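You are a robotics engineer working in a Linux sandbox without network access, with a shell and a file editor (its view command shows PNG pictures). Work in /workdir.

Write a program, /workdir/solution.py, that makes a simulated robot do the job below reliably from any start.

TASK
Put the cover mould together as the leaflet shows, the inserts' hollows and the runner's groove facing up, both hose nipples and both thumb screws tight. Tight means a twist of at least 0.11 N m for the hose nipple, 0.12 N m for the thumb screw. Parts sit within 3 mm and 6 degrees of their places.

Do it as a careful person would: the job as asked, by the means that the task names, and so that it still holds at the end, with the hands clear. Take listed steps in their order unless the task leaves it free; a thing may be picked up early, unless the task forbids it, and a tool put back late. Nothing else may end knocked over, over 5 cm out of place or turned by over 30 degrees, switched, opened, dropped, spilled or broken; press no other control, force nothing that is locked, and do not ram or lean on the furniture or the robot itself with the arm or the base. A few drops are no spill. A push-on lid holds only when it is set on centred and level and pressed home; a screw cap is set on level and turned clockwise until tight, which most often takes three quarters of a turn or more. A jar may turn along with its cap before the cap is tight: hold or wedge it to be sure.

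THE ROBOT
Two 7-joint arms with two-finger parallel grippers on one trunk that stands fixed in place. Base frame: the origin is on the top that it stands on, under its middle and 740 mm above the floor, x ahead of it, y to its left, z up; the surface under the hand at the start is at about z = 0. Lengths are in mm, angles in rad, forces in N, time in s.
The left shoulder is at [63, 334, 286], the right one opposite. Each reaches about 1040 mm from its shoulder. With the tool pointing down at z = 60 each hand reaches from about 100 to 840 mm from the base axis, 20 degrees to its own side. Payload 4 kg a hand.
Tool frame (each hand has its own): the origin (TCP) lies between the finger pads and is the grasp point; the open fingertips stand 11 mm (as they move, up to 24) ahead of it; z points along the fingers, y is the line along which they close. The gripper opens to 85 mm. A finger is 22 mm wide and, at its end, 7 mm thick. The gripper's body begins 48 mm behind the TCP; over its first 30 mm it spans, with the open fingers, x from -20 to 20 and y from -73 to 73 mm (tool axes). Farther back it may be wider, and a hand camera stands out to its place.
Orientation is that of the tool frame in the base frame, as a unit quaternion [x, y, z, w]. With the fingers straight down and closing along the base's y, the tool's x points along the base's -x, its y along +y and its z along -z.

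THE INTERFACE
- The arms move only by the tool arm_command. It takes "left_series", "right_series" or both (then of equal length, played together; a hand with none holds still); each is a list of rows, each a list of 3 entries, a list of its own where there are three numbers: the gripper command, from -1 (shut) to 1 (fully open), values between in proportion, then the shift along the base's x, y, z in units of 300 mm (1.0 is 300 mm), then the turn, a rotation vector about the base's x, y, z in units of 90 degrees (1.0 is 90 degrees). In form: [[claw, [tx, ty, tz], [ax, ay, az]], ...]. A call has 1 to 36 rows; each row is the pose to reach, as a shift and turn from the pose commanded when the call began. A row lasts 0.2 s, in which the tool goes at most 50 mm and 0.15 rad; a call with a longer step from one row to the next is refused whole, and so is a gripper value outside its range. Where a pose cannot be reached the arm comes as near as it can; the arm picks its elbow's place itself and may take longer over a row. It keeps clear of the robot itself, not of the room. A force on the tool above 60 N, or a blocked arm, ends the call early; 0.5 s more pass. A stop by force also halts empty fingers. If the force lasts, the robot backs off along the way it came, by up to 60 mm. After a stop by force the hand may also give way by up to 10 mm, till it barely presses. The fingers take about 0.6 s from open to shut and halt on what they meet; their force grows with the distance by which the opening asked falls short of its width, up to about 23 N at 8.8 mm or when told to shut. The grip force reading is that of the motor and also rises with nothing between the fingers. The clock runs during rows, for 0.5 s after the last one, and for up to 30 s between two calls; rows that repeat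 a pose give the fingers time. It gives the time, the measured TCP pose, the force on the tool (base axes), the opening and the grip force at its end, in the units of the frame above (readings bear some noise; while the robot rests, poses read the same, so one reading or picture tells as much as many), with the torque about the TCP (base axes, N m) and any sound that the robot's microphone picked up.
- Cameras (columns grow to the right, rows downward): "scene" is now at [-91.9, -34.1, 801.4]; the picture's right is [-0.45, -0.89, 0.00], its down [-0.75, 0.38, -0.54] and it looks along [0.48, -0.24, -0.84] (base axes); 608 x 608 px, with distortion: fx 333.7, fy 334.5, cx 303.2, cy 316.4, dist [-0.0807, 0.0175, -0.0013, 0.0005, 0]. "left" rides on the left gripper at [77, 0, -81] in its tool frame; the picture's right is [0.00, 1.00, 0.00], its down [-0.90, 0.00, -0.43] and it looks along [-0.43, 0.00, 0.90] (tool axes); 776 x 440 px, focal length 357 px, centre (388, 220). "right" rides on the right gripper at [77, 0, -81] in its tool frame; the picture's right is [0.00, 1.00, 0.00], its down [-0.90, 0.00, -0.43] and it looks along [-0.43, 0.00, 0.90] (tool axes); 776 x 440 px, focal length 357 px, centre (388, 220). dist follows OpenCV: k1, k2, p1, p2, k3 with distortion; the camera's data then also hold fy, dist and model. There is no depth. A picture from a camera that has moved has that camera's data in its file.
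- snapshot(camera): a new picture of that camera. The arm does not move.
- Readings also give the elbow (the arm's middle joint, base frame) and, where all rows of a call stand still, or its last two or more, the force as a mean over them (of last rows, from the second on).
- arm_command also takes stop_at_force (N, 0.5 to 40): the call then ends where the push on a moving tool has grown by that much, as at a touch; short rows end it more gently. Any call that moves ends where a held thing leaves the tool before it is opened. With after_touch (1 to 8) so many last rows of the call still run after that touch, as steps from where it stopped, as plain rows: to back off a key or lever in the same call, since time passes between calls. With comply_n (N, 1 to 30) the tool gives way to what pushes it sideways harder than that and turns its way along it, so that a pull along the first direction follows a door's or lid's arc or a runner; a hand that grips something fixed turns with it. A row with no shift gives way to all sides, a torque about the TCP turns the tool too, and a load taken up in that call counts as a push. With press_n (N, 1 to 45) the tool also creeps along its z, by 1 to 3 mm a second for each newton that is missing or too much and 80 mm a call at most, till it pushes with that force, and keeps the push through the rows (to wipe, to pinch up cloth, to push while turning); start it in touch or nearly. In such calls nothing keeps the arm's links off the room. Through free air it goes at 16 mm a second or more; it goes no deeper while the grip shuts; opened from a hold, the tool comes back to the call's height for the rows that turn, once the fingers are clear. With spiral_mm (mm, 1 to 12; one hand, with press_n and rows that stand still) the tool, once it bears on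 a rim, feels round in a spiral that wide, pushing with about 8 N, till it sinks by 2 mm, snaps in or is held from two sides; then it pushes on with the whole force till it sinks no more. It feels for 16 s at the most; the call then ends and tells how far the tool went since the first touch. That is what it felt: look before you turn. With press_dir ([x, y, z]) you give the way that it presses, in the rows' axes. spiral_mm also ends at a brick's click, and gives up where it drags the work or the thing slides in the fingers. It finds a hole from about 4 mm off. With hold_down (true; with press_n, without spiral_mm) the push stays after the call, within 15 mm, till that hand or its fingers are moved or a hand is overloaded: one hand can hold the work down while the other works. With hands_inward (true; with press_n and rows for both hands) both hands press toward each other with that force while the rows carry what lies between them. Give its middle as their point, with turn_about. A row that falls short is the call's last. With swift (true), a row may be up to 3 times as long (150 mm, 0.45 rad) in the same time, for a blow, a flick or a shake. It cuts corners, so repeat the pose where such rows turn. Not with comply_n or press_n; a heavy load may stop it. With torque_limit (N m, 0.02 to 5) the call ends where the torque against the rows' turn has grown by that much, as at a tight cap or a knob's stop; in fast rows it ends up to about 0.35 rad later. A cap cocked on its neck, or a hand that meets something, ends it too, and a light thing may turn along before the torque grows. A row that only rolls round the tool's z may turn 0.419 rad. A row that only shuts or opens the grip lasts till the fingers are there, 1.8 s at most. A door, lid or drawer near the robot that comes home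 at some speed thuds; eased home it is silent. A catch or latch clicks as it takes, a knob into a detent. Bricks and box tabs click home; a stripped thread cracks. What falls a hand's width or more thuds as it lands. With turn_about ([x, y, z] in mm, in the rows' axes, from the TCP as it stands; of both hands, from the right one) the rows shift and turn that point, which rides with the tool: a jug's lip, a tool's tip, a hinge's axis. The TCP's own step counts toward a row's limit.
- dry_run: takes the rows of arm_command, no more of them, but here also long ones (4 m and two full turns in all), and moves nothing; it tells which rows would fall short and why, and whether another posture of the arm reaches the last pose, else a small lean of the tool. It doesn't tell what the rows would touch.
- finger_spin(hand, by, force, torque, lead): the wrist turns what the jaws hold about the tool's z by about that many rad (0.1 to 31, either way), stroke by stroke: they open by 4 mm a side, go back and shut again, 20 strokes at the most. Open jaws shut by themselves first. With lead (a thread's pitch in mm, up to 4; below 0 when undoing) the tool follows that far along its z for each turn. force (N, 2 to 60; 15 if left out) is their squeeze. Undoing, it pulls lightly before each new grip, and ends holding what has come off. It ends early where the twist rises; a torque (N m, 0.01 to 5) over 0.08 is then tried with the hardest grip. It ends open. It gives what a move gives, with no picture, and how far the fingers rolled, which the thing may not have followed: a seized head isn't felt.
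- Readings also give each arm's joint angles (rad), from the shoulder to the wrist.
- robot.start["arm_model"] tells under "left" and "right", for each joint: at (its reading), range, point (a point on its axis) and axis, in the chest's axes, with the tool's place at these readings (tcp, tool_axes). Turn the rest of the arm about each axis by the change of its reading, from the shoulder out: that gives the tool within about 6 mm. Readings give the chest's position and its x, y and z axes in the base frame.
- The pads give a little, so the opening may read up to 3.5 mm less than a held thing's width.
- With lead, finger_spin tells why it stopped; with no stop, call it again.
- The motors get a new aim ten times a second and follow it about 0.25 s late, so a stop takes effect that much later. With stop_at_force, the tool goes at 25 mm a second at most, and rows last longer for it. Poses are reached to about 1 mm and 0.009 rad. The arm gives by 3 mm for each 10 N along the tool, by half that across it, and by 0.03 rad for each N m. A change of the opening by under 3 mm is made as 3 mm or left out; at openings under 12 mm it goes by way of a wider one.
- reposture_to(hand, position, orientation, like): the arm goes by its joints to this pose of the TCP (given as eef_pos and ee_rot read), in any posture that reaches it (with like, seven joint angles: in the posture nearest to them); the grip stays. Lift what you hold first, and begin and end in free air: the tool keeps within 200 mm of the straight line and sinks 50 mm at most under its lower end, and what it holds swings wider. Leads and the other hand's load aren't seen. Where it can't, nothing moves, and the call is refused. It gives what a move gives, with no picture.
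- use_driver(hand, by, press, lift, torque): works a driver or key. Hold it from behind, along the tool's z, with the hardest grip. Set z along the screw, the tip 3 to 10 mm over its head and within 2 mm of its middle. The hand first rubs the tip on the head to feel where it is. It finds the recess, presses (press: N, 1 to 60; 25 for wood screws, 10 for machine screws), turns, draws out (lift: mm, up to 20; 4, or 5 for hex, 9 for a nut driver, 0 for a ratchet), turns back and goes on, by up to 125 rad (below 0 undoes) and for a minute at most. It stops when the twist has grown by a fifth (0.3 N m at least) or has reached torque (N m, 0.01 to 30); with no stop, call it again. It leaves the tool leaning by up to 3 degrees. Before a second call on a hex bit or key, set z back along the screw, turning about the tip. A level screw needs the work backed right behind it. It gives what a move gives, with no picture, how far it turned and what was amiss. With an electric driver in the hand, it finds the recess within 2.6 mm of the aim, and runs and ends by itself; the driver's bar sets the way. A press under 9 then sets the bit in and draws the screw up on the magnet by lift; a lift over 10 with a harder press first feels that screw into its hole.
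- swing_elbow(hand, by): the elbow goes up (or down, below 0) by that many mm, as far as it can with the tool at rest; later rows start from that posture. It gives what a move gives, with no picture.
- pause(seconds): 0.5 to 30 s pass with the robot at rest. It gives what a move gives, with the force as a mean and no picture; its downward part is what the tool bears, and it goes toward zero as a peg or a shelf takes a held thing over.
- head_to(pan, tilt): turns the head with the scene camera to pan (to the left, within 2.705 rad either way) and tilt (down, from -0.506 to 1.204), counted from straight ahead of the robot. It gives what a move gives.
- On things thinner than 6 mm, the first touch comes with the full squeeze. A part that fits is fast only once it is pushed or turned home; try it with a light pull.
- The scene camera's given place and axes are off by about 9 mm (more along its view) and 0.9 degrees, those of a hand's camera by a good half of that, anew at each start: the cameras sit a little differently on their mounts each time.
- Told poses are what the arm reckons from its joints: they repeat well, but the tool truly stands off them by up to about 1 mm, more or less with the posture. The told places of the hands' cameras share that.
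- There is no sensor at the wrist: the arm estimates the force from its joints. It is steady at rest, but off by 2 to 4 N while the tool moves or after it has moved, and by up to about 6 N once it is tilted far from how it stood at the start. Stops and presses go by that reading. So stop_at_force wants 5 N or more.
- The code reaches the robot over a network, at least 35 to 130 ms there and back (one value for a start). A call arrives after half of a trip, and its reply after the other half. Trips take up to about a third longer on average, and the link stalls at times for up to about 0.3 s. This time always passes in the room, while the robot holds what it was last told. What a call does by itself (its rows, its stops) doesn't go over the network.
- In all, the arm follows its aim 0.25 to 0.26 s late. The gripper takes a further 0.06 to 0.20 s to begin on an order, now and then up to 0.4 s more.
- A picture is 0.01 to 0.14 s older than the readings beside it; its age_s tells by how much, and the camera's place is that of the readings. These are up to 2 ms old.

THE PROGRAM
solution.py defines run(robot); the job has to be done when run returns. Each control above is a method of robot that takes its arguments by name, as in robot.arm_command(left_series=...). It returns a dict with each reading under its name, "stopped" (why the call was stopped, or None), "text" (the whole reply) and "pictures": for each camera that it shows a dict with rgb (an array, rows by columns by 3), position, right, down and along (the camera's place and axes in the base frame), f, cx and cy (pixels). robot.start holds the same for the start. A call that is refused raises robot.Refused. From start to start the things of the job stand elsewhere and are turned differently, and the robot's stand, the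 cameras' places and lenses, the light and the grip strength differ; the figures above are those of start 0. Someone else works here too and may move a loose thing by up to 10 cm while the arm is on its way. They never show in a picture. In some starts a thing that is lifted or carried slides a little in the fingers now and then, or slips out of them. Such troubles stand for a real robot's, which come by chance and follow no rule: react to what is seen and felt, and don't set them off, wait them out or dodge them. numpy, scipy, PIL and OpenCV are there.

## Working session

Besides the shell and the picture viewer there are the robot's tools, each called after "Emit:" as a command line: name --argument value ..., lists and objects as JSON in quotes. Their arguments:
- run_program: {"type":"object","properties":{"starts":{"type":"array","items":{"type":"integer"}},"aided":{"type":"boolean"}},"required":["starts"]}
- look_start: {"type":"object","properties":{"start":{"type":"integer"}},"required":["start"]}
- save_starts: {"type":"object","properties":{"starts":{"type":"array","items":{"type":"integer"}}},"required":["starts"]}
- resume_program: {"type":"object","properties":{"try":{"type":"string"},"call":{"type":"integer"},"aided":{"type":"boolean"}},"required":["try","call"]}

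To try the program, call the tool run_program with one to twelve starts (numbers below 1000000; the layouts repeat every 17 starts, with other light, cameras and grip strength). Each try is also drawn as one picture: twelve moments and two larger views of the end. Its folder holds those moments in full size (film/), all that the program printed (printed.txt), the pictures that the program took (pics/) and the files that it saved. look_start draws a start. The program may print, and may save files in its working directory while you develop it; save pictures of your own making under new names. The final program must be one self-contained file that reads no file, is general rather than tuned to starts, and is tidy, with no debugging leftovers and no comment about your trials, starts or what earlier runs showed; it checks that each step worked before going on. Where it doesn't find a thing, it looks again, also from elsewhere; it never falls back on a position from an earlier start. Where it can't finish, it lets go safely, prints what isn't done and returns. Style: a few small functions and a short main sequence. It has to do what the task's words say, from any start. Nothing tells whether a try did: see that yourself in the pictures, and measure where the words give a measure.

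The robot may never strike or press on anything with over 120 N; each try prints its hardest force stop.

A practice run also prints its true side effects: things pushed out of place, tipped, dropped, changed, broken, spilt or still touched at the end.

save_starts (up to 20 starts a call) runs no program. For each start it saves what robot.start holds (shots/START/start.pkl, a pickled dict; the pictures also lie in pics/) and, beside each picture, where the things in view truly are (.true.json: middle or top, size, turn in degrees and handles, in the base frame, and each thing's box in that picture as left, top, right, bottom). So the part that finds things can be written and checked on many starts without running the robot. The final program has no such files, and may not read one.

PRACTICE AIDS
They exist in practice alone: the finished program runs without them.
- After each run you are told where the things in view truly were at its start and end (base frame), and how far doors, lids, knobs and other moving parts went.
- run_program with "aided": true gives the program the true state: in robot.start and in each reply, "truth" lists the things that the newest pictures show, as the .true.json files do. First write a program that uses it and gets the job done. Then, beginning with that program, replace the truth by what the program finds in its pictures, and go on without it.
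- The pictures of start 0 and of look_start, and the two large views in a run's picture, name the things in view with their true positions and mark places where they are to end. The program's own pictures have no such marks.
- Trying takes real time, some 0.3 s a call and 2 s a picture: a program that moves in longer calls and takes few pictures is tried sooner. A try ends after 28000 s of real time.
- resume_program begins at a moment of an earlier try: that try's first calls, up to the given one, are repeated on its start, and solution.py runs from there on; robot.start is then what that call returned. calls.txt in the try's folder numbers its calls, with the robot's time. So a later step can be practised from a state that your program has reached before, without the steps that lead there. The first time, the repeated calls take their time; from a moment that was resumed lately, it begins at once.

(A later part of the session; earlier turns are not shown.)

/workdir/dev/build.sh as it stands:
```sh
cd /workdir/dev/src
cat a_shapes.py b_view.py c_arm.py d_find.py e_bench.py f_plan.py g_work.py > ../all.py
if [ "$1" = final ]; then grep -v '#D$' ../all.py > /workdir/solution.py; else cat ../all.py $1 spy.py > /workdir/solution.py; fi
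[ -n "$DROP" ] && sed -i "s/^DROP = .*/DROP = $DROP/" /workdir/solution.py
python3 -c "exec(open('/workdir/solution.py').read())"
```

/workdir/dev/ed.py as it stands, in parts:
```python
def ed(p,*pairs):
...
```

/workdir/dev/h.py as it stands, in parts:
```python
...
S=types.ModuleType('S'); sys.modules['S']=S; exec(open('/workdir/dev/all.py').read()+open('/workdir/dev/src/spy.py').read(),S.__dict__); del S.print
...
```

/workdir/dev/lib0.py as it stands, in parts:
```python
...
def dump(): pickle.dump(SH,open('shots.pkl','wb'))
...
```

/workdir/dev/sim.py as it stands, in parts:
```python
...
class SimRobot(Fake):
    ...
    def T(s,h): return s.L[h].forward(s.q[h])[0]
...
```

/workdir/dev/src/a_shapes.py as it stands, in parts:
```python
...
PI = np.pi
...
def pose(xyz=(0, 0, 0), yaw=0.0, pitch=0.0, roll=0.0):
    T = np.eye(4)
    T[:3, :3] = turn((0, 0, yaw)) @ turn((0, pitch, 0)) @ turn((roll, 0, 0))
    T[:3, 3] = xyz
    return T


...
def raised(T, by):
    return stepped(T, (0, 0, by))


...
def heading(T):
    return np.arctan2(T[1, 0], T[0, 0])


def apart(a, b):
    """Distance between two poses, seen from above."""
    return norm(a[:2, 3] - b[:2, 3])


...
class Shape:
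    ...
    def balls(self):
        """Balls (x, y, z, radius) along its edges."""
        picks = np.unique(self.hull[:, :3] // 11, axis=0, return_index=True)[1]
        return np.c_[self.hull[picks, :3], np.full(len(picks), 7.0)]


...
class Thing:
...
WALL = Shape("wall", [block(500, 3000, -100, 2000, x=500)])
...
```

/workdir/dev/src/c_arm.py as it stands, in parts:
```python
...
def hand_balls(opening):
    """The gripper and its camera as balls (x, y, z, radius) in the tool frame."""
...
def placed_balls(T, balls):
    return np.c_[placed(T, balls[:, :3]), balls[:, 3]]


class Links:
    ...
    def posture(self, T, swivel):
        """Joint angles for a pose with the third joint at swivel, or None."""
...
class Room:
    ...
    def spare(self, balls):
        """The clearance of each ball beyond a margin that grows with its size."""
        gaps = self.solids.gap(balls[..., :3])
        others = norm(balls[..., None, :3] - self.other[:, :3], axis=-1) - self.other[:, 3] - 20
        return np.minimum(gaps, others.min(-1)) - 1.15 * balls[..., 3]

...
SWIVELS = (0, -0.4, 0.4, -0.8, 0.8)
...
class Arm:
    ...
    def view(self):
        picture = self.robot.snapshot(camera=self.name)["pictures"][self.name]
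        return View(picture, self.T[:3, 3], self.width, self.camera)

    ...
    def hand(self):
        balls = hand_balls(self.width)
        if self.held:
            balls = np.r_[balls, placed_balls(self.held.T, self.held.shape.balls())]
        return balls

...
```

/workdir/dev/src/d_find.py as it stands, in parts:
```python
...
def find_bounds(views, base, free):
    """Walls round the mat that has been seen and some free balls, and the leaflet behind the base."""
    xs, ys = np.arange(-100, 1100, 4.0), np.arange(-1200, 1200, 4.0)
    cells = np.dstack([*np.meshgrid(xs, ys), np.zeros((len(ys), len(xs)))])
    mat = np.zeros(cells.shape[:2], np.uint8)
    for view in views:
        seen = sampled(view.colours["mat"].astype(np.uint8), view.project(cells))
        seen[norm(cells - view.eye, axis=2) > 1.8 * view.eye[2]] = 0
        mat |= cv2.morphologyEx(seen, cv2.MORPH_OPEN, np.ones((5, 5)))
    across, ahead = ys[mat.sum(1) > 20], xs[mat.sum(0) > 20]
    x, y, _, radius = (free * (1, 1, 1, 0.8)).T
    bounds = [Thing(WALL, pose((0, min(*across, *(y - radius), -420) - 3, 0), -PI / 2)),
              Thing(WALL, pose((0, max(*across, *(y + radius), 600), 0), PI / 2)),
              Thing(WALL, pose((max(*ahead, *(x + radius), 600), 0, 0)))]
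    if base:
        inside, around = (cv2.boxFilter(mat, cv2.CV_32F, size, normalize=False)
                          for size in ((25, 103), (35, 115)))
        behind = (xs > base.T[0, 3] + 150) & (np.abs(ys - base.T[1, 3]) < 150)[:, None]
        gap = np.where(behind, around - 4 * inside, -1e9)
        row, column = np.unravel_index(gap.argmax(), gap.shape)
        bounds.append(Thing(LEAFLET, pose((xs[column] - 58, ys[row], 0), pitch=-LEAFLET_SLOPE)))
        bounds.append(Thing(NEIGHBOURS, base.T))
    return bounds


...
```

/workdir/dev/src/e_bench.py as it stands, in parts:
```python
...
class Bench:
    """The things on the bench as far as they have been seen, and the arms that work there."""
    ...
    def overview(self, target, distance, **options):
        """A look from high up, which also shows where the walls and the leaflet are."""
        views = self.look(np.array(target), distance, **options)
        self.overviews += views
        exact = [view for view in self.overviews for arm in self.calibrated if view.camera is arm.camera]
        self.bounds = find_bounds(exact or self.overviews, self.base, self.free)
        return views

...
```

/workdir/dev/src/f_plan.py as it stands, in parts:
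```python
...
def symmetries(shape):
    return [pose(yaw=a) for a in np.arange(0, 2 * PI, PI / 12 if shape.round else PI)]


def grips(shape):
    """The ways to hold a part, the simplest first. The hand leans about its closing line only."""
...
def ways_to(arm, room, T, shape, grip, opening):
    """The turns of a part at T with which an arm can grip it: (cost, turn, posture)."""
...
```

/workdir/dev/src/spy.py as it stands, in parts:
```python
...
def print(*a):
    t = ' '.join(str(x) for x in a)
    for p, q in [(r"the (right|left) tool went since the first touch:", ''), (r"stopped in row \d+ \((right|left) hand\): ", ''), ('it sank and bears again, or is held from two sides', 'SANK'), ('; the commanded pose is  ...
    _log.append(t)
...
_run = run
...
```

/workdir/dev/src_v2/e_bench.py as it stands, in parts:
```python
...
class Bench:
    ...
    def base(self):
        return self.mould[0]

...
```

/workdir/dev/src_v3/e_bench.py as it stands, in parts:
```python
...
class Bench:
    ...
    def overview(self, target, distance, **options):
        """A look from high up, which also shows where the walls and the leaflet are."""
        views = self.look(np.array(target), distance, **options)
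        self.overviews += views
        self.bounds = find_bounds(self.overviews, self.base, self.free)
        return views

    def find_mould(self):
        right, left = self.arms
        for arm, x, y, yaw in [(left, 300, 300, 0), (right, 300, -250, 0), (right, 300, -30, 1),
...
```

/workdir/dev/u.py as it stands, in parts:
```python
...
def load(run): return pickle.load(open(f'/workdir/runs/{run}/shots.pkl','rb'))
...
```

```bash
cd /workdir/dev; export OMP_NUM_THREADS=1; timeout 300 python -u sim.py -v 3 2>&1 | cut -c1-200 | head -60; cat o1 | cut -c1-250
```

```text
calib right 5 [ 200. -470.    0.] 0.0 0.9 [0. 0. 0. 0. 0. 0.]
missing [] [] # 0
== runner bar right [ 262. -162.   15.] 1.0 lean 0.20 w 14 # 0
== cavity insert right [ 341. -145.   15.] 1.0 lean 0.10 w 20 # 0
== cavity insert right [  68. -465.   15.] 1.0 lean 0.45 w 20 # 0
== cavity insert right [ 313. -256.   15.] 1.0 lean 0.00 w 20 # 0
== cavity insert right [ 119. -235.   15.] 1.0 lean 0.60 w 20 # 0
== hose nipple right [  92.21 -562.15   20.  ] 1.0 lean 0.10 w 22.2 # 0
== hose nipple right [  95.17 -441.54   20.  ] 1.0 lean 0.45 w 22.2 # 0
NOWAY left [-1.4  -0.09  0.    1.84  0.    1.39  0.01] [105.89 595.97 340.  ] [ 280.21 -389.79  233.99] 0.6
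NOWAY left [-1.4  -0.09  0.    1.84  0.    1.39  0.01] [105.89 595.97 340.  ] [ 225.33 -408.85  253.83] 0.9
NOWAY left [-1.4  -0.09  0.    1.84  0.    1.39  0.01] [105.89 595.97 340.  ] [ 243.41 -365.2   233.99] 1.5
NOWAY left [-1.4  -0.09  0.    1.84  0.    1.39  0.01] [105.89 595.97 340.  ] [ 249.88 -349.58  223.63] 1.3
NOWAY left [-1.4  -0.09  0.    1.84  0.    1.39  0.01] [105.89 595.97 340.  ] [ 222.08 -336.7   163.78] 1.7
NOWAY left [-1.4  -0.09  0.    1.84  0.    1.39  0.01] [105.89 595.97 340.  ] [ 219.17 -370.83  173.14] 0.5
NOWAY left [-1.4  -0.09  0.    1.84  0.    1.39  0.01] [105.89 595.97 340.  ] [ 232.72 -311.01  147.96] 1.9
NOWAY left [-1.4  -0.09  0.    1.84  0.    1.39  0.01] [105.89 595.97 340.  ] [ 240.79 -349.21  163.78] 1.2
NOWAY left [-1.4  -0.09  0.    1.84  0.    1.39  0.01] [105.89 595.97 340.  ] [ 260.45 -329.55  147.96] 1.6
NOWAY left [-1.4  -0.09  0.    1.84  0.    1.39  0.01] [105.89 595.97 340.  ] [ 225.77 -364.23  171.06] 0.8
NOWAY left [-1.4  -0.09  0.    1.84  0.    1.39  0.01] [105.89 595.97 340.  ] [ 246.92 -343.08  159.7 ] 1.2
NOWAY left [-1.4  -0.09  0.    1.84  0.    1.39  0.01] [105.89 595.97 340.  ] [ 213.95 -356.33  171.06] 1.2
NOWAY left [-1.4  -0.09  0.    1.84  0.    1.39  0.01] [105.89 595.97 340.  ] [ 225.39 -328.7   159.7 ] 1.7
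NOWAY left [-1.4  -0.09  0.    1.84  0.    1.39  0.01] [105.89 595.97 340.  ] [ 200.   -497.03  113.75] 0.5
NOWAY left [-1.4  -0.09  0.    1.84  0.    1.39  0.01] [105.89 595.97 340.  ] [ 226.78 -485.35  100.17] 0.8
NOWAY left [-1.4  -0.09  0.    1.84  0.    1.39  0.01] [105.89 595.97 340.  ] [ 200.   -480.03  100.17] 1.2
NOWAY left [-1.4  -0.09  0.    1.84  0.    1.39  0.01] [105.89 595.97 340.  ] [ 295.09 -424.91   81.05] 0.6
NOWAY left [-1.4  -0.09  0.    1.84  0.    1.39  0.01] [105.89 595.97 340.  ] [ 269.55 -422.8    93.74] 1.0
NOWAY left [-1.4  -0.09  0.    1.84  0.    1.39  0.01] [105.89 595.97 340.  ] [ 256.34 -454.68  109.98] 0.7
NOWAY left [-1.4  -0.09  0.    1.84  0.    1.39  0.01] [105.89 595.97 340.  ] [ 274.4  -411.09   81.05] 1.3
NOWAY left [-1.4  -0.09  0.    1.84  0.    1.39  0.01] [105.89 595.97 340.  ] [ 250.   -418.92   93.74] 1.4
NOWAY left [-1.4  -0.09  0.    1.84  0.    1.39  0.01] [105.89 595.97 340.  ] [ 250.   -406.24   81.05] 1.6
NOWAY left [-1.4  -0.09  0.    1.84  0.    1.39  0.01] [105.89 595.97 340.  ] [ 230.45 -422.8    93.74] 0.7
NOWAY left [-1.4  -0.09  0.    1.84  0.    1.39  0.01] [105.89 595.97 340.  ] [ 200.   -478.92   93.74] 0.7
NOWAY left [-1.4  -0.09  0.    1.84  0.    1.39  0.01] [105.89 595.97 340.  ] [ 219.55 -482.8    93.74] 0.2
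NOWAY left [-1.4  -0.09  0.    1.84  0.    1.39  0.01] [105.89 595.97 340.  ] [ 200.   -466.24   81.05] 1.3
NOWAY left [-1.4  -0.09  0.    1.84  0.    1.39  0.01] [105.89 595.97 340.  ] [ 224.4  -471.09   81.05] 1.2
calib left 0 [ 200. -470.    0.] 0.0 0.0 [0. 0. 0. 0. 0. 0.]
Setback: the left camera's views of the mould don't agree
TROUBLE [105.89 595.97 340.  ] 85.0 # 0
NOWAY left [-1.4  -0.09  0.    1.84  0.    1.39  0.01] [105.89 595.97 340.  ] [ 280.21 -389.79  233.99] 0.7
NOWAY left [-1.4  -0.09  0.    1.84  0.    1.39  0.01] [105.89 595.97 340.  ] [ 225.33 -408.85  253.83] 1.0
NOWAY left [-1.4  -0.09  0.    1.84  0.    1.39  0.01] [105.89 595.97 340.  ] [ 243.41 -365.2   233.99] 1.8
NOWAY left [-1.4  -0.09  0.    1.84  0.    1.39  0.01] [105.89 595.97 340.  ] [ 249.88 -349.58  223.63] 1.5
NOWAY left [-1.4  -0.09  0.    1.84  0.    1.39  0.01] [105.89 595.97 340.  ] [ 222.08 -336.7   163.78] 1.7
NOWAY left [-1.4  -0.09  0.    1.84  0.    1.39  0.01] [105.89 595.97 340.  ] [ 219.17 -370.83  173.14] 0.6
NOWAY left [-1.4  -0.09  0.    1.84  0.    1.39  0.01] [105.89 595.97 340.  ] [ 232.72 -311.01  147.96] 2.0
NOWAY left [-1.4  -0.09  0.    1.84  0.    1.39  0.01] [105.89 595.97 340.  ] [ 240.79 -349.21  163.78] 1.3
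NOWAY left [-1.4  -0.09  0.    1.84  0.    1.39  0.01] [105.89 595.97 340.  ] [ 260.45 -329.55  147.96] 1.5
NOWAY left [-1.4  -0.09  0.    1.84  0.    1.39  0.01] [105.89 595.97 340.  ] [ 225.77 -364.23  171.06] 0.8
NOWAY left [-1.4  -0.09  0.    1.84  0.    1.39  0.01] [105.89 595.97 340.  ] [ 246.92 -343.08  159.7 ] 1.3
NOWAY left [-1.4  -0.09  0.    1.84  0.    1.39  0.01] [105.89 595.97 340.  ] [ 213.95 -356.33  171.06] 1.1
NOWAY left [-1.4  -0.09  0.    1.84  0.    1.39  0.01] [105.89 595.97 340.  ] [ 225.39 -328.7   159.7 ] 1.7
NOWAY left [-1.4  -0.09  0.    1.84  0.    1.39  0.01] [105.89 595.97 340.  ] [ 200.   -497.03  113.75] 0.5
NOWAY left [-1.4  -0.09  0.    1.84  0.    1.39  0.01] [105.89 595.97 340.  ] [ 226.78 -485.35  100.17] 1.1
NOWAY left [-1.4  -0.09  0.    1.84  0.    1.39  0.01] [105.89 595.97 340.  ] [ 200.   -480.03  100.17] 1.1
NOWAY left [-1.4  -0.09  0.    1.84  0.    1.39  0.01] [105.89 595.97 340.  ] [ 295.09 -424.91   81.05] 0.5
NOWAY left [-1.4  -0.09  0.    1.84  0.    1.39  0.01] [105.89 595.97 340.  ] [ 269.55 -422.8    93.74] 0.9
NOWAY left [-1.4  -0.09  0.    1.84  0.    1.39  0.01] [105.89 595.97 340.  ] [ 256.34 -454.68  109.98] 0.7
NOWAY left [-1.4  -0.09  0.    1.84  0.    1.39  0.01] [105.89 595.97 340.  ] [ 274.4  -411.09   81.05] 1.5
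NOWAY left [-1.4  -0.09  0.    1.84  0.    1.39  0.01] [105.89 595.97 340.  ] [ 250.   -418.92   93.74] 1.3
0 t 3579 cpu 64 rep 92 left 0 wall 6 swivel 0.8 0 NOTDONE 0 ['NOWAY right [-1.45 -0.37 -0.84  2.06 -0.28  1.33 -2.43] [ 270.13 -370.61  292.69] [ 292.39 -246.85  422.31] 1.3', 'NOWAY right [-1.45 -0.37 -0.84  2.06 -0.28  1.33 -2.43] [ 270.13 -370.61 
1 t 3537 cpu 60 rep 90 left 2 wall 7 swivel 1.3 0 NOTDONE 0 ['NOWAY right [-2.24 -0.75 -1.29  1.71 -0.72  1.66 -2.17] [ 414.18 -351.26  303.73] [366.19 -20.   253.83] 0.9', 'NOWAY right [-2.24 -0.75 -1.29  1.71 -0.72  1.66 -2.17] [ 414.18 -351.26  30
2 t 3541 cpu 58 rep 88 left 6 wall 7 swivel 1.2 0 NOTDONE 0 ['NOWAY left [-1.4  -0.09  0.    1.84  0.    1.39  0.01] [105.99 596.07 340.  ] [366.19 -20.   253.83] 0.6', 'NOWAY left [-1.4  -0.09  0.    1.84  0.    1.39  0.01] [105.99 596.07 340.  ] [3
3 t 834 cpu 229 rep 43 left 0 wall 9 swivel 0.7 0 NOTDONE 14 ['NOWAY left [-1.4  -0.09  0.    1.84  0.    1.39  0.01] [105.89 595.97 340.  ] [ 280.21 -389.79  233.99] 0.6', 'NOWAY left [-1.4  -0.09  0.    1.84  0.    1.39  0.01] [105.89 595.97 340.  
4 t 266 cpu 166 rep 36 left 0 wall 59 swivel 0.4 1 NOTDONE 16 ['NOWAY left [-1.4  -0.09  0.    1.84  0.    1.39  0.  ] [106.09 596.07 340.  ] [ 293.41 -415.2   233.99] 1.1', 'NOWAY left [-1.4  -0.09  0.    1.84  0.    1.39  0.  ] [106.09 596.07 340. 
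5 t 3460 cpu 28 rep 72 left 0 wall 17 swivel 0.8 0 NOTDONE 0 ['NOWAY right [-0.34 -0.02 -0.04  1.75 -0.    1.41 -2.85] [ 351.07 -414.88  345.2 ] [ 359.48 -309.48  413.93] 0.5', 'NOWAY right [-0.34 -0.02 -0.04  1.75 -0.    1.41 -2.85] [ 351.07 -414.88
```

```bash
cd /workdir/dev; export OMP_NUM_THREADS=1; pkill -f sim.py; (timeout 300 python -u sim.py -d 3 2>&1 | cut -c1-250 | head -20) & (timeout 300 python -u sim.py -d 2 2>&1 | cut -c1-250 | head -20); wait
```

```text
to [366.19 -20.   253.83] other [ 330. -330.  410.]
   0 rise -113@1/2 b9S ('fall', 'ok', 'beyond', True, '-114@1/43 b9S')
   45 rise -113@1/2 b9S ('fall', 'ok', 'beyond', True, '-114@1/42 b9S')
   110 rise -113@1/2 b9S False
   240 rise -113@3/5 b9S False
2 t 124 cpu 5 rep 16 left 1 wall 11 swivel 1.2 0 NOTDONE 0 ['NOWAY left [-1.4  -0.09  0.    1.84  0.    1.39  0.01] [105.99 596.07 340.  ] [366.19 -20.   253.83] 0.8', 'TROUBLE <module>:91 run:1633 attempt:1615 assemble:1585 fill:1560 take:1321 use:1
to [ 280.21 -389.79  233.99] other [ 106. -596.  410.]
   0 rise -113@1/2 b9S ('fall', 'ok', 'beyond', True, '-127@3/42 b9S')
   45 rise -113@1/2 b9S ('fall', 'ok', 'beyond', True, '-129@4/42 b9S')
   110 rise -113@0/2 b9S False
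   240 rise -113@3/5 b9S False
3 t 829 cpu 10 rep 42 left 0 wall 9 swivel 0.7 0 NOTDONE 0 ['NOWAY left [-1.4  -0.09  0.    1.84  0.    1.39  0.01] [105.89 595.97 340.  ] [ 280.21 -389.79  233.99] 0.7', 'TROUBLE <module>:91 run:1633 attempt:1615 assemble:1587 tighten:1516 use:1008 
```

```bash
cd /workdir/dev; export OMP_NUM_THREADS=1; cat ed.py; python - <<'E'
from ed import ed
ed('d_find.py','''    bounds = [Thing(WALL, pose((0, min(*across, *(y - radius), -420) - 3, 0), -PI / 2)),
              Thing(WALL, pose((0, max(*across, *(y + radius), 600), 0), PI / 2)),
''','''    bounds = [Thing(WALL, pose((0, max(*across, *(y + radius), 600), 0), PI / 2)),
              Thing(WALL, pose((0, min(*across, *(y - radius), -420) - 3, 0), -PI / 2)),
''','"""Walls round the mat that has been seen and some free balls, and the leaflet behind the base."""','"""The left, right and back wall round the mat and some free balls, and what stands by the base."""')
ed('e_bench.py','''        exact = [view for view in self.overviews for arm in self.calibrated if view.camera is arm.camera]
        self.bounds = find_bounds(exact or self.overviews, self.base, self.free)
''','''        self.bounds = find_bounds(self.overviews, self.base, self.free)
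        exact = [view for view in self.overviews for arm in self.calibrated if view.camera is arm.camera]
        if exact:
            self.bounds[1:] = find_bounds(exact, self.base, self.free)[1:]
''')
E
sh build.sh; (python -u sim.py 2 3 4 6 0 > o1 2>&1 &) ; python -u sim.py 16 9 12 1 7 > o2 2>&1; sleep 20; cut -c1-300 o1 o2
```

```text
def ed(p,*pairs):
    p='/workdir/dev/src/'+p; s=open(p).read()
    for a,b in zip(pairs[::2],pairs[1::2]):
        if isinstance(a,tuple):
            i=s.index(a[0]); j=s.index(a[1],i) if a[1] else len(s); s=s[:i]+b+s[j:]
        else:
            assert a in s,a; s=s.replace(a,b)
    open(p,'w').write(s)
2 t 3553 cpu 26 rep 92 left 5 wall 7 swivel 1.2 0 NOTDONE 0 []
3 t 3557 cpu 30 rep 93 left 0 wall 9 swivel 0.7 0 NOTDONE 0 []
4 t 3623 cpu 28 rep 109 left 0 wall 14 swivel 0.8 1 NOTDONE 0 []
6 t 3584 cpu 29 rep 94 left 1 wall 5 swivel 0.8 0 NOTDONE 0 []
0 t 3574 cpu 29 rep 92 left 0 wall 6 swivel 0.8 0 NOTDONE 0 ['NOWAY right [-1.45 -0.37 -0.84  2.06 -0.28  1.33 -2.43] [ 270.13 -370.61  292.69] [ 292.39 -246.85  422.31] 1.2', 'NOWAY right [-1.45 -0.37 -0.84  2.06 -0.28  1.33 -2.43] [ 270.13 -370.61  292.69] [ 294.18 -244.18  422.31] 1.3']
16 t 1811 cpu 250 rep 112 left 2 wall 17 swivel 1.3 0 NOTDONE 0 ['NOWAY right [-1.44 -0.39 -0.76  2.01 -0.27  1.42 -2.38] [ 262.27 -377.42  315.98] [ 292.39 -246.85  422.31] 1.4', 'NOWAY right [-1.44 -0.39 -0.76  2.01 -0.27  1.42 -2.38] [ 262.27 -377.42  315.98] [ 294.18 -244.18  422.31] 1.0']
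9 t 3500 cpu 20 rep 76 left 1 wall 7 swivel 0.7 0 NOTDONE 0 []
12 t 3561 cpu 24 rep 90 left 1 wall 14 swivel 0.7 0 NOTDONE 0 ['NOWAY right [-0.19  0.05  0.36  1.74 -0.02  1.35 -2.58] [ 346.42 -497.3   327.63] [ 359.48 -309.48  413.93] 1.2']
1 t 3547 cpu 25 rep 93 left 2 wall 7 swivel 1.3 0 NOTDONE 0 ['NOWAY right [-2.24 -0.75 -1.29  1.71 -0.72  1.66 -2.17] [ 414.18 -351.26  303.73] [366.19 -20.   253.83] 1.0', 'NOWAY right [-2.24 -0.75 -1.29  1.71 -0.72  1.66 -2.17] [ 414.18 -351.26  303.73] [361.15 -45.33 253.83] 1.5']
7 t 3530 cpu 22 rep 89 left 5 wall 7 swivel 0.8 0 NOTDONE 0 []
```

```bash
cd /workdir/dev; export OMP_NUM_THREADS=1; (timeout 300 python -u sim.py -v 16 2>&1 | cut -c1-170 | head -70 > o1) & (timeout 300 python -u sim.py -d 1 2>&1 | cut -c1-250 | head -20); wait; cat o1
```

```text
to [366.19 -20.   253.83] other [106. 596. 410.]
   0 rise -4@0/2 b26S ('fall', 'ok', 'beyond', True, '-13@53/80 b3S')
   45 rise -4@0/2 b26S ('fall', 'ok', 'beyond', True, '-10@54/80 b3S')
   110 rise -4@0/3 b26S False
   240 rise X False
1 t 14 cpu 1 rep 3 left 0 wall 99 swivel 0.1 0 NOTDONE 0 ['NOWAY right [-2.24 -0.75 -1.29  1.71 -0.72  1.66 -2.17] [ 414.18 -351.26  303.73] [366.19 -20.   253.83] 0.9', 'TROUBLE <module>:91 run:1635 attempt:1617 get_ready:1576 use:1008 calibrate:106
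NOWAY right [-1.44 -0.39 -0.76  2.01 -0.27  1.42 -2.38] [ 262.27 -377.42  315.98] [ 292.39 -246.85  422.31] 1.3
NOWAY right [-1.44 -0.39 -0.76  2.01 -0.27  1.42 -2.38] [ 262.27 -377.42  315.98] [ 294.18 -244.18  422.31] 0.9
calib right 5 [ 200. -120.    0.] 0.0 0.9 [0. 0. 0. 0. 0. 0.]
missing [] [] # 0
== runner bar right [190. 118.  15.] 1.0 lean 0.00 w 14 # 0
== cavity insert right [273. 127.  15.] 1.0 lean 0.20 w 20 # 0
== cavity insert right [121. 151.  15.] 1.0 lean 0.00 w 20 # 0
== cavity insert right [-11. 140.  15.] 1.0 lean 0.10 w 20 # 0
== cavity insert right [416. 176.  15.] 1.0 lean 0.00 w 20 # 0
== hose nipple right [ 314. -217.   20.] 1.0 lean 0.30 w 22.2 # 0
calib left 5 [ 200. -120.    0.] 0.0 0.9 [0. 0. 0. 0. 0. 0.]
== hose nipple right [ 299.64 -447.57   20.  ] 1.0 lean 0.00 w 22.2 # 0
== guide pillar right [ 210. -413.   34.] 1.0 lean 0.30 w 14 # 0
== guide pillar right [ 210. -463.   34.] 1.0 lean 0.20 w 14 # 0
== guide pillar right [ 210. -363.   34.] 1.0 lean 0.30 w 14 # 0
== guide pillar left [ 210. -313.   34.] 1.0 lean 0.00 w 14 # 0
== top plate left [358. -81.  10.] 1.0 lean 0.00 w 44 # 0
== guide bush right [ 361. -452.    9.] 1.0 lean 0.30 w 27.6 # 0
== guide bush right [ 426. -445.    9.] 1.0 lean 0.00 w 27.6 # 0
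== guide bush right [ 319.54 -481.71    9.  ] 1.0 lean 0.10 w 27.6 # 0
Setback: the guide bush can't be taken to its place as it lies
TROUBLE [ 245.39 -195.72  123.8 ] 35.571397392649686 # 0
16 t 1657 cpu 100 rep 94 left 2 wall 17 swivel 1.3 0 NOTDONE 0 ['NOWAY right [-1.44 -0.39 -0.76  2.01 -0.27  1.42 -2.38] [ 262.27 -377.42  315.98] [ 292.39 -246.85  422.3
```

```bash
cd /workdir/dev; export OMP_NUM_THREADS=1; cat > q6.py <<'E'
import sys
seed=int(sys.argv[1]); sys.argv=sys.argv[:1]
from sim import *
_plan=S.plan
def plan(bench,parts,goals,choice):
    m=_plan(bench,parts,goals,choice)
    if m is None:
        pickle.dump(0,open('/tmp/x','wb'))
        sh=parts[0].shape; print(sh.name,[p.middle for p in parts],goals[0][:3,3],'active',bench.active.name,[ (a.name,a.T[:3,3]) for a in bench.arms],[t.T[:3,3] for t in bench.bounds])
        for arm in bench.arms:
            for part in parts:
                room=bench.room(arm,part)
                print(arm.name,'take',[len(ways_to(arm,room,part.T,sh,g,g.width+7)) for g in choice[:20]])
                print(arm.name,'put',[len(ways_to(arm,room,raised(goals[0],g.short),sh,g,g.width+8)) for g in choice[:20]])
                for nm,T in(('take',part.T),('put',goals[0])):
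                  for g in choice[:12:3]:
                    out=[]
                    for tw in symmetries(sh)[::2]:
                        tool=T@tw@g.T; hand=hand_balls(g.width+7); sp=room.spare(placed_balls(tool,hand))
                        if sp.min()<0: out.append('h%d:%d'%(sp.argmin(),sp.min())); continue
                        r=[]
                        for sw in SWIVELS:
                            qs=[arm.links.posture(t,sw) for t in(tool,raised(tool,48))]
                            if all(q is not None for q in qs):
                                sp=np.minimum(*[room.spare(arm.links.balls(q,hand[:0])) for q in qs]); r.append((round(sp.min()),sp.argmin()))
                        out.append('a%d:%d'%max(r)[::-1] if r else 'X')
                    print('  ',nm,'%.2f'%np.arccos(-g.T[2,2]),out)
        raise SystemExit
    return m
S.plan=plan; S.print=lambda *a:None
import sim; sim.RB=RB=SimRobot(seed); S._run(RB)
E
python q6.py 16
```

```text
guide bush [array([  29., -409.,    9.])] [246. -42.  42.] active right [('right', array([ 245.39, -195.72,  123.8 ])), ('left', array([105.99, 595.97, 340.  ]))] [array([  0., 952.,   0.]), array([   0., -539.,    0.]), array([636.,   0.,   0.]), array([ 430., -124.,    0.]), array([ 200., -120.,    0.])]
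right take [0, 0, 0, 0, 0, 0, 0, 0, 0, 0, 0, 0, 0, 0, 0, 0, 0, 0, 0, 0]
right put [24, 24, 24, 24, 24, 24, 24, 18, 18, 15, 15, 14, 11, 14, 11, 14, 11, 0, 11, 3]
   take 0.00 ['h7:-35', 'h3:-46', 'h1:-81', 'h2:-46', 'h6:-35', 'h6:-35', 'h6:-35', 'h6:-35', 'h6:-35', 'h6:-35', 'h6:-35', 'h7:-35']
   take 0.20 ['h6:-48', 'h7:-73', 'h7:-86', 'h7:-71', 'h6:-46', 'h29:-26', 'h5:-9', 'h5:0', 'h1:-3', 'h1:-8', 'h5:-10', 'h18:-27']
   take 0.30 ['h3:-32', 'h1:-37', 'h1:-49', 'h1:-35', 'h2:-32', 'h2:-32', 'h6:-47', 'h7:-79', 'h7:-104', 'h7:-76', 'h6:-44', 'h3:-32']
   take 0.60 ['h18:-42', 'h4:-58', 'h5:-90', 'h4:-54', 'h29:-40', 'h29:-11', 'X', 'h3:-11', 'h7:-50', 'h7:-56', 'h7:-26', 'h18:-14']
   put 0.00 ['a0:36', 'a0:36', 'a0:29', 'a0:36', 'a0:36', 'a0:36', 'a0:36', 'a0:36', 'a0:36', 'a0:36', 'a0:36', 'a0:36']
   put 0.20 ['a0:38', 'a0:40', 'a0:39', 'a0:40', 'a0:37', 'a0:34', 'a0:32', 'a0:30', 'a0:30', 'a0:30', 'a0:32', 'a0:35']
   put 0.30 ['a0:29', 'a0:26', 'a0:22', 'a0:26', 'a0:30', 'a0:33', 'a0:37', 'a0:40', 'a0:41', 'a0:40', 'a0:37', 'a0:33']
   put 0.60 ['a7:-35', 'X', 'X', 'X', 'a0:30', 'a0:25', 'a0:22', 'a0:21', 'a0:20', 'a0:21', 'a0:23', 'a7:-17']
left take [0, 0, 0, 0, 0, 0, 0, 0, 0, 0, 0, 0, 0, 0, 0, 0, 0, 0, 0, 0]
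left put [24, 24, 24, 24, 24, 24, 24, 22, 22, 17, 16, 9, 9, 9, 9, 9, 9, 0, 3, 4]
   take 0.00 ['h7:-35', 'h3:-46', 'h1:-81', 'h2:-46', 'h6:-35', 'h6:-35', 'h6:-35', 'h6:-35', 'h6:-35', 'h6:-35', 'h6:-35', 'h7:-35']
   take 0.20 ['h6:-48', 'h7:-73', 'h7:-86', 'h7:-71', 'h6:-46', 'h29:-26', 'h5:-9', 'h5:0', 'h1:-3', 'h1:-8', 'h5:-10', 'h18:-27']
   take 0.30 ['h3:-32', 'h1:-37', 'h1:-49', 'h1:-35', 'h2:-32', 'h2:-32', 'h6:-47', 'h7:-79', 'h7:-104', 'h7:-76', 'h6:-44', 'h3:-32']
   take 0.60 ['h18:-42', 'h4:-58', 'h5:-90', 'h4:-54', 'h29:-40', 'h29:-11', 'X', 'h3:-11', 'h7:-50', 'h7:-56', 'h7:-26', 'h18:-14']
   put 0.00 ['a0:30', 'a0:30', 'a0:30', 'a0:30', 'a0:30', 'a0:30', 'a0:30', 'a0:30', 'a0:30', 'a0:30', 'a0:24', 'a0:30']
   put 0.20 ['a0:31', 'a0:28', 'a0:26', 'a0:25', 'a0:24', 'a0:25', 'a0:27', 'a0:29', 'a0:32', 'a0:34', 'a0:33', 'a0:34']
   put 0.30 ['a0:25', 'a0:28', 'a0:32', 'a0:35', 'a0:36', 'a0:34', 'a0:31', 'a0:27', 'a0:24', 'a0:22', 'a0:20', 'a0:22']
   put 0.60 ['a7:-42', 'a0:21', 'a0:20', 'a0:21', 'a0:21', 'a0:21', 'a0:20', 'a0:23', 'a0:28', 'a0:29', 'X', 'a7:-12']
```

```bash
cd /workdir/runs; ls -d *start16 *start33; grep -h "== guide bush\|=> guide bush" *start16/log.txt *start33/log.txt; cd ../dev; diff src_v3/c_arm.py src/c_arm.py; python - <<'E'
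import pickle,numpy as np,glob
np.set_printoptions(precision=2,suppress=True,linewidth=170)
for r in glob.glob('/workdir/runs/*start33')+glob.glob('/workdir/runs/*start16'):
    try: C=pickle.load(open(r+'/calls.pkl','rb'))
    except Exception as e: continue
    for n,c,k,x in C:
        p=np.array(x['right_eef_pos'])
        if np.hypot(p[0]-29,p[1]+409)<30: print(r[-12:],n,p,np.array(x['right_joint angles']),x['right_elbow'])
E
```

```text
005_start16
013_start33
92c92
<         return np.r_[np.c_[middles, (52, 52, 58, 68, 50, 48, 50, 54)], placed_balls(T, hand)]
---
>         return np.r_[np.c_[middles, (52, 54, 62, 73, 52, 48, 50, 54)], placed_balls(T, hand)]
169a170,175
>     def lower(self, goal):
>         """Goes gently down round a part, stopping at a touch."""
>         self.rows(line(self.aim, goal, 10) + [goal], stop_at_force=8)
>         if norm(step_between(goal, self.T)[:3]) > 2.5:
>             raise Trouble(f"the {self.name} hand met something on its way down")
> 
250,255c256,259
<                 joints = sweep(risen[-1], posture)
<                 poses = self.across(top, joints, over)
<                 path = links.follow(risen[-1], poses)
<                 if (path and np.abs(path[-1] - posture).max() < 0.65 and self.clear(risen + path)
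<                         and self.lands(path[-1], fall, below)):
<                     return [(rise + [top] + poses + fall, None)]
---
>                 joints, across = sweep(risen[-1], posture), [top] + line(top, over)
>                 path = np.abs(posture - risen[-1]).max() < 0.4 and links.follow(risen[-1], across)
>                 if path and self.clear(risen + path) and self.lands(path[-1], fall, below):
>                     return [(rise + across + fall, None)]
285,295d288
< 
<     def across(self, top, joints, over):
<         """Rows with an even slope along the track that the tool takes when the joints turn evenly."""
<         poses, last = [top], top
<         for share in np.linspace(0, 1, 3 * len(joints))[1:]:
<             T = self.links.forward(joints[0] + share * (joints[-1] - joints[0]))[0]
<             T[2, 3] = top[2, 3] + share * (over[2, 3] - top[2, 3])
<             if len(line(poses[-1], T)) > 1:
<                 poses += line(poses[-1], last)
<             last = T
<         return poses[1:] + line(poses[-1], over)grep: *start16/log.txt: No such file or directory
```

```bash
cd /workdir/runs; ls 005_start16 013_start33; grep -h "^==\|^=>\|Setback\|Not done\|missing" 013_start33/log.txt | cut -c1-200 | head -60; grep -h "bush" 005_start16/printed.txt | head; python - <<'E'
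import json
for s in (16,):
    for t in json.load(open(f'/workdir/shots/{s}/pics/000_scene.true.json'))['things']: print(t['name'],t['centre'])
E
```

```text
005_start16:
calls.txt
film
film.png
pics
printed.txt
shots.pkl
solution.py

013_start33:
calls.pkl
calls.txt
film
film.png
log.txt
pics
printed.txt
shots.pkl
solution.py
start.pkl
states.pkl
missing [] [('stand', ([ 355., -250., 12.]), 0.44)] # 43
== runner bar right [190.25 118.91 15. ] 1.0 lean 0.00 w 14 # 43
== cavity insert right [273.66 127.24 15. ] 1.0 lean 0.20 w 20 # 57
== cavity insert right [121.51 152.04 15. ] 1.0 lean 0.00 w 20 # 69
== cavity insert right [-11.16 141.06 15. ] 1.0 lean 0.10 w 20 # 81
== cavity insert right [416.44 176.75 15. ] 1.0 lean 0.00 w 20 # 94
== hose nipple right [ 314.41 -216.5 20. ] 1.0 lean 0.30 w 22.2 # 106
Setback: the hose nipple doesn't sit in its place
Setback: the runner bar doesn't sit in its place
Setback: the cavity insert doesn't sit in its place
Setback: the cavity insert doesn't sit in its place
Setback: the cavity insert doesn't sit in its place
=> runner bar left [ 192.41 -103.2 43.84] 0.1 lean 1.51 w 30.5 # 262
Setback: the runner bar is no longer where it was
=> runner bar left [ 180.44 -164.1 55.34] -0.9 lean 2.54 w 14 # 278
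Setback: the grip on the runner bar reads 0 mm
== runner bar right [ 185.6 -172.09 70.2 ] 0.1 lean 0.80 w 56 # 297
Setback: the runner bar is no longer where it was
=> runner bar left [ 195.66 -154.42 65.18] 0.3 lean 0.45 w 56 # 318
Setback: the runner bar is no longer where it was
=> runner bar left [157.03 423.08 15. ] 1.0 lean 0.45 w 56 # 381
Setback: the runner bar is no longer where it was
=> runner bar left [156.93 424.5 15. ] 1.0 lean 0.45 w 56 # 428
Setback: the runner bar is no longer where it was
=> runner bar left [ 209.11 -159.4 47.8 ] 0.3 lean 1.00 w 56 # 486
Setback: the left arm has no clear way
=> runner bar left [ 209.11 -159.4 47.8 ] 0.3 lean 1.00 w 56 # 508
Setback: the left arm has no clear way
Not done: a runner bar is not in its place.
Not done: a cavity insert is not in its place.
Not done: a cavity insert is not in its place.
Not done: a cavity insert is not in its place.
Not done: a hose nipple is not in its place.
Not done: a hose nipple is not in its place.
Not done: a guide pillar is not in its place.
Not done: a guide pillar is not in its place.
Not done: a guide pillar is not in its place.
Not done: a guide pillar is not in its place.
Not done: a top plate is not in its place.
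Not done: a guide bush is not in its place.
Not done: a guide bush is not in its place.
Not done: a guide bush is not in its place.
Not done: a guide bush is not in its place.
Not done: a sprue bush is not in its place.
Not done: a locating ring is not in its place.
Not done: a thumb screw is not in its place.
Not done: a thumb screw is not in its place.
runner bar [190.0, 118.0, 15.0]
cavity insert [-11.0, 140.0, 15.0]
cavity insert [416.0, 176.0, 15.0]
cavity insert [121.0, 151.0, 15.0]
cavity insert [273.0, 127.0, 15.0]
guide pillar [210.0, -313.0, 34.0]
guide pillar [210.0, -363.0, 34.0]
guide pillar [210.0, -413.0, 34.0]
guide pillar [210.0, -463.0, 34.0]
top plate [358.0, -81.0, 10.0]
guide bush [29.0, -409.0, 9.0]
guide bush [361.0, -452.0, 9.0]
guide bush [426.0, -445.0, 9.0]
sprue bush [61.0, -159.0, 15.0]
locating ring [325.0, -368.0, 5.0]
hose nipple [314.0, -217.0, 20.0]
```

```bash
cd /workdir/dev; export OMP_NUM_THREADS=1; cat > q7.py <<'E'
import sys
sys.argv=sys.argv[:1]
from sim import *
import sim; sim.RB=RB=SimRobot(16)
b=Bench(RB); b.base=RB.base; b.bounds=RB.bounds; b.loose=list(RB.W)
part=min(b.loose,key=lambda t:norm(t.middle-(29,-409,9))); arm=b.arms[0]; b.active=b.arms[1]; room=b.room(arm,part); sh=part.shape
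print([(t.shape.name,t.middle) for t in b.loose if apart(t.T,part.T)<150])
out=[]
for g in grips(sh):
    for tw in symmetries(sh):
        tool=part.T@tw@g.T
        if tool[2,2]>-.5: continue
        hand=hand_balls(g.width+7)
        for sw in (0,-.4,.4,-.8,.8,-1.2,1.2):
            qs=[arm.links.posture(t,sw) for t in(tool,raised(tool,48))]
            if all(q is not None for q in qs):
                sp=np.minimum(*[room.spare(arm.links.balls(q,hand)) for q in qs]); out.append((round(sp.min(),1),int(sp.argmin()),round(sp[8:].min(),1),round(np.arccos(-g.T[2,2]),2),round(heading(tool),2),sw,qs[0]))
for o in sorted(out,key=lambda o:-o[0])[:20]: print(*o)
print(arm.links.limits)
E
python q7.py
```

```text
[('guide bush', array([  29., -409.,    9.]))]
-3.9 3 2.0 0.8 -2.97 0 [-2.71  0.85 -0.    2.38 -0.28  0.71  0.04]
-4.4 3 -4.0 0.8 -2.97 0 [-2.72  0.87 -0.    2.36 -0.27  0.71  0.03]
-4.5 3 -1.0 0.8 -2.97 0 [-2.72  0.86 -0.    2.37 -0.28  0.71  0.04]
-5.0 3 -4.0 0.8 -2.97 0 [-2.72  0.87 -0.    2.36 -0.28  0.71  0.04]
-5.1 3 -1.0 0.8 -2.97 0 [-2.71  0.86 -0.    2.38 -0.28  0.7   0.04]
-5.6 3 -4.0 0.8 -2.97 0 [-2.72  0.87 -0.    2.37 -0.28  0.7   0.04]
-6.2 3 -4.0 0.8 -2.97 0 [-2.71  0.87 -0.    2.38 -0.29  0.69  0.04]
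-7.1 36 -7.1 0.8 2.79 0.8 [ 2.55  1.1  -0.8   2.47  0.59  0.66 -1.13]
-9.3 9 -9.3 1.0 -0.35 0.8 [ 2.49  1.28 -0.8   2.32  0.52  0.87  2.12]
-9.4 36 -9.4 1.0 3.05 -1.2 [ 0.43  1.66  1.2   2.4  -0.88  1.18 -1.53]
-10.0 36 -10.0 1.0 3.05 -1.2 [ 0.43  1.65  1.2   2.41 -0.87  1.16 -1.54]
-10.0 36 -10.0 1.0 3.05 -1.2 [ 0.43  1.66  1.2   2.4  -0.89  1.17 -1.53]
-10.1 9 -10.1 1.0 -0.35 0.8 [ 2.49  1.28 -0.8   2.32  0.52  0.87  2.12]
-10.2 9 -10.2 1.0 -0.35 0.8 [ 2.49  1.27 -0.8   2.33  0.51  0.87  2.13]
-10.6 36 -10.6 1.0 3.05 -1.2 [ 0.43  1.65  1.2   2.41 -0.88  1.16 -1.53]
-10.6 36 -10.6 1.0 3.05 -1.2 [ 0.43  1.66  1.2   2.41 -0.89  1.17 -1.52]
-10.8 9 -10.8 1.0 3.05 -1.2 [ 0.42  1.63  1.2   2.41 -0.86  1.15 -1.54]
-11.0 9 -11.0 1.0 -0.35 0.8 [ 2.5   1.26 -0.8   2.34  0.5   0.86  2.13]
-11.0 9 -11.0 1.0 -0.35 0.8 [ 2.49  1.27 -0.8   2.33  0.51  0.86  2.12]
-11.0 9 -11.0 1.0 -0.35 0.8 [ 2.49  1.28 -0.8   2.33  0.52  0.86  2.11]
[[-3.05  3.05]
 [-2.2   2.2 ]
 [-3.05  3.05]
 [ 0.03  2.53]
 [-3.05  3.05]
 [-2.04  2.04]
 [-3.05  3.05]]
```

Emit:
look_start --start 16

```text
t: 0.0
left_eef_pos: [453.8, -73.8, 352.4]
left_ee_rot: [-0.001, 1.0, 0.0, 0.0]
left_wrist_force: [0.0, 0.0, 0.0]
left_torque: [0.0, 0.0, 0.0]
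left_gripper_width: 85.1
left_gripper_force: 0.0
left_joint angles: [0.824, 0.642, 0.07, 0.803, -0.042, 1.698, 2.367]
left_elbow: [236.1, 149.1, 622.1]
right_eef_pos: [261.7, -377.6, 316.2]
right_ee_rot: [0.002, 1.0, 0.003, 0.0]
right_wrist_force: [0.0, 0.0, 0.0]
right_torque: [0.0, 0.0, 0.0]
right_gripper_width: 85.1
right_gripper_force: 0.0
right_joint angles: [-1.443, -0.387, -0.761, 2.012, -0.271, 1.424, -2.382]
right_elbow: [32.1, -169.0, 674.0]
chest position: [0.1, -0.1, 285.7]
chest axes: [[1.0, 0.0, 0.0], [0.0, 1.0, 0.0], [0.0, 0.0, 1.0]]
head pan, tilt: [-0.298, 1.216]
pictures: runs/016_start16/pics/000_scene.png, runs/016_start16/pics/000_right.png, runs/016_start16/pics/000_left.png
```

View /workdir/runs/016_start16/pics/000_scene.png

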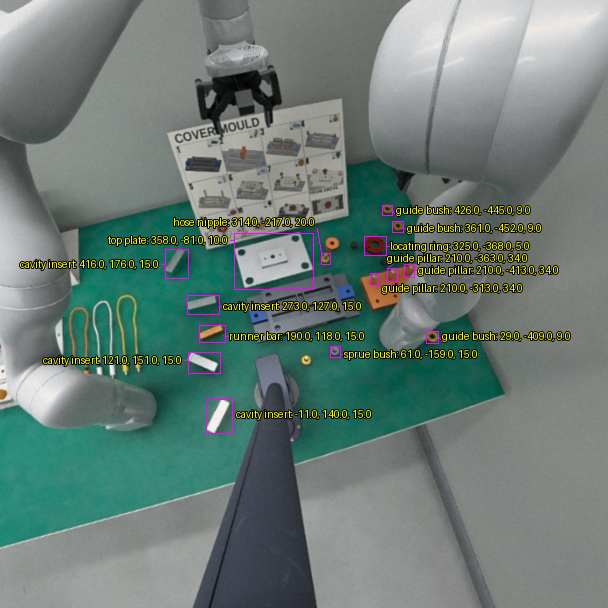

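```bash
cd /workdir/runs; ls 013_start33/film | head -20; python -c "
from PIL import Image
import glob
for f in sorted(glob.glob('013_start33/film/*'))[:1]+['013_start33/film.png']: print(f,Image.open(f).size)"
```

```text
00_0s.png
01_60s.png
02_111s.png
03_170s.png
04_242s.png
05_346s.png
06_586s.png
07_833s.png
08_1169s.png
09_1365s.png
10_1597s.png
11_1798s.png
013_start33/film/00_0s.png (640, 400)
013_start33/film.png (1280, 1000)
```

```bash
cd /workdir/dev; export OMP_NUM_THREADS=1; sed -i 's/for sw in (0,-.4,.4,-.8,.8,-1.2,1.2):/for sw in np.arange(-1.4,1.5,.2).round(1):/; s/^out=\[\]/out=[]; ex=arm.links.excess; arm.links.excess=lambda q,s=1:ex(q,s*np.array([.3,1,1,1,1,1,1]))/; s/if tool\[2,2\]>-.5: continue/if tool[2,2]>-.5 or room.spare(placed_balls(tool,hand_balls(g.width+7))).min()<0: continue/' q7.py; python q7.py
```

```text
[('guide bush', array([  29., -409.,    9.]))]
4.0 9 4.0 0.8 -2.97 0.2 [-2.86  0.87 -0.2   2.38 -0.09  0.68 -0.2 ]
2.0 9 2.0 0.8 3.05 -0.0 [-2.92  0.86  0.    2.43 -0.36  0.66  0.07]
0.0 9 0.0 0.8 3.05 -0.2 [-2.77  0.87  0.2   2.43 -0.53  0.72  0.29]
-3.9 3 2.0 0.8 -2.97 -0.0 [-2.71  0.85  0.    2.38 -0.28  0.71  0.04]
-8.0 9 -8.0 1.0 -0.35 0.6 [ 2.63  1.17 -0.6   2.32  0.3   0.78  2.41]
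-9.3 9 -9.3 1.0 -0.35 0.8 [ 2.49  1.28 -0.8   2.32  0.52  0.87  2.12]
-15.2 9 -15.2 1.0 -0.35 1.4 [ 2.21  1.84 -1.4   2.32  0.9   1.46  1.42]
-18.1 3 -10.9 1.0 -0.35 1.0 [ 2.37  1.43 -1.    2.32  0.69  1.02  1.86]
-22.5 3 -12.8 1.0 -0.35 1.2 [ 2.27  1.62 -1.2   2.32  0.82  1.22  1.63]
-31.4 7 4.1 0.8 -2.71 0.6 [-2.95  0.96 -0.6   2.34  0.34  0.79 -0.68]
-31.4 7 -9.3 0.8 0.44 0.6 [-2.95  0.96 -0.6   2.34  0.34  0.79  2.46]
-31.4 7 -9.2 0.8 0.44 0.6 [-2.95  0.97 -0.6   2.34  0.35  0.78  2.45]
-31.4 7 -9.2 0.8 0.44 0.6 [-2.95  0.98 -0.6   2.33  0.37  0.78  2.44]
-32.3 7 -7.6 0.8 0.44 0.6 [-2.95  0.97 -0.6   2.33  0.35  0.79  2.45]
-32.3 7 -7.5 0.8 0.44 0.6 [-2.95  0.98 -0.6   2.33  0.36  0.79  2.44]
-32.4 7 3.1 0.8 -2.71 0.4 [-2.81  0.9  -0.4   2.34  0.16  0.75 -0.44]
-33.2 7 -5.8 0.8 0.44 0.6 [-2.95  0.98 -0.6   2.32  0.36  0.79  2.45]
-33.3 7 2.1 0.8 -2.71 0.2 [-2.66  0.86 -0.2   2.34 -0.03  0.74 -0.21]
-36.2 3 -2.0 0.8 3.05 -0.4 [-2.63  0.91  0.4   2.43 -0.66  0.81  0.49]
-48.0 3 0.0 0.8 -2.97 -0.2 [-2.56  0.87  0.2   2.38 -0.44  0.77  0.25]
[[-3.05  3.05]
 [-2.2   2.2 ]
 [-3.05  3.05]
 [ 0.03  2.53]
 [-3.05  3.05]
 [-2.04  2.04]
 [-3.05  3.05]]
```

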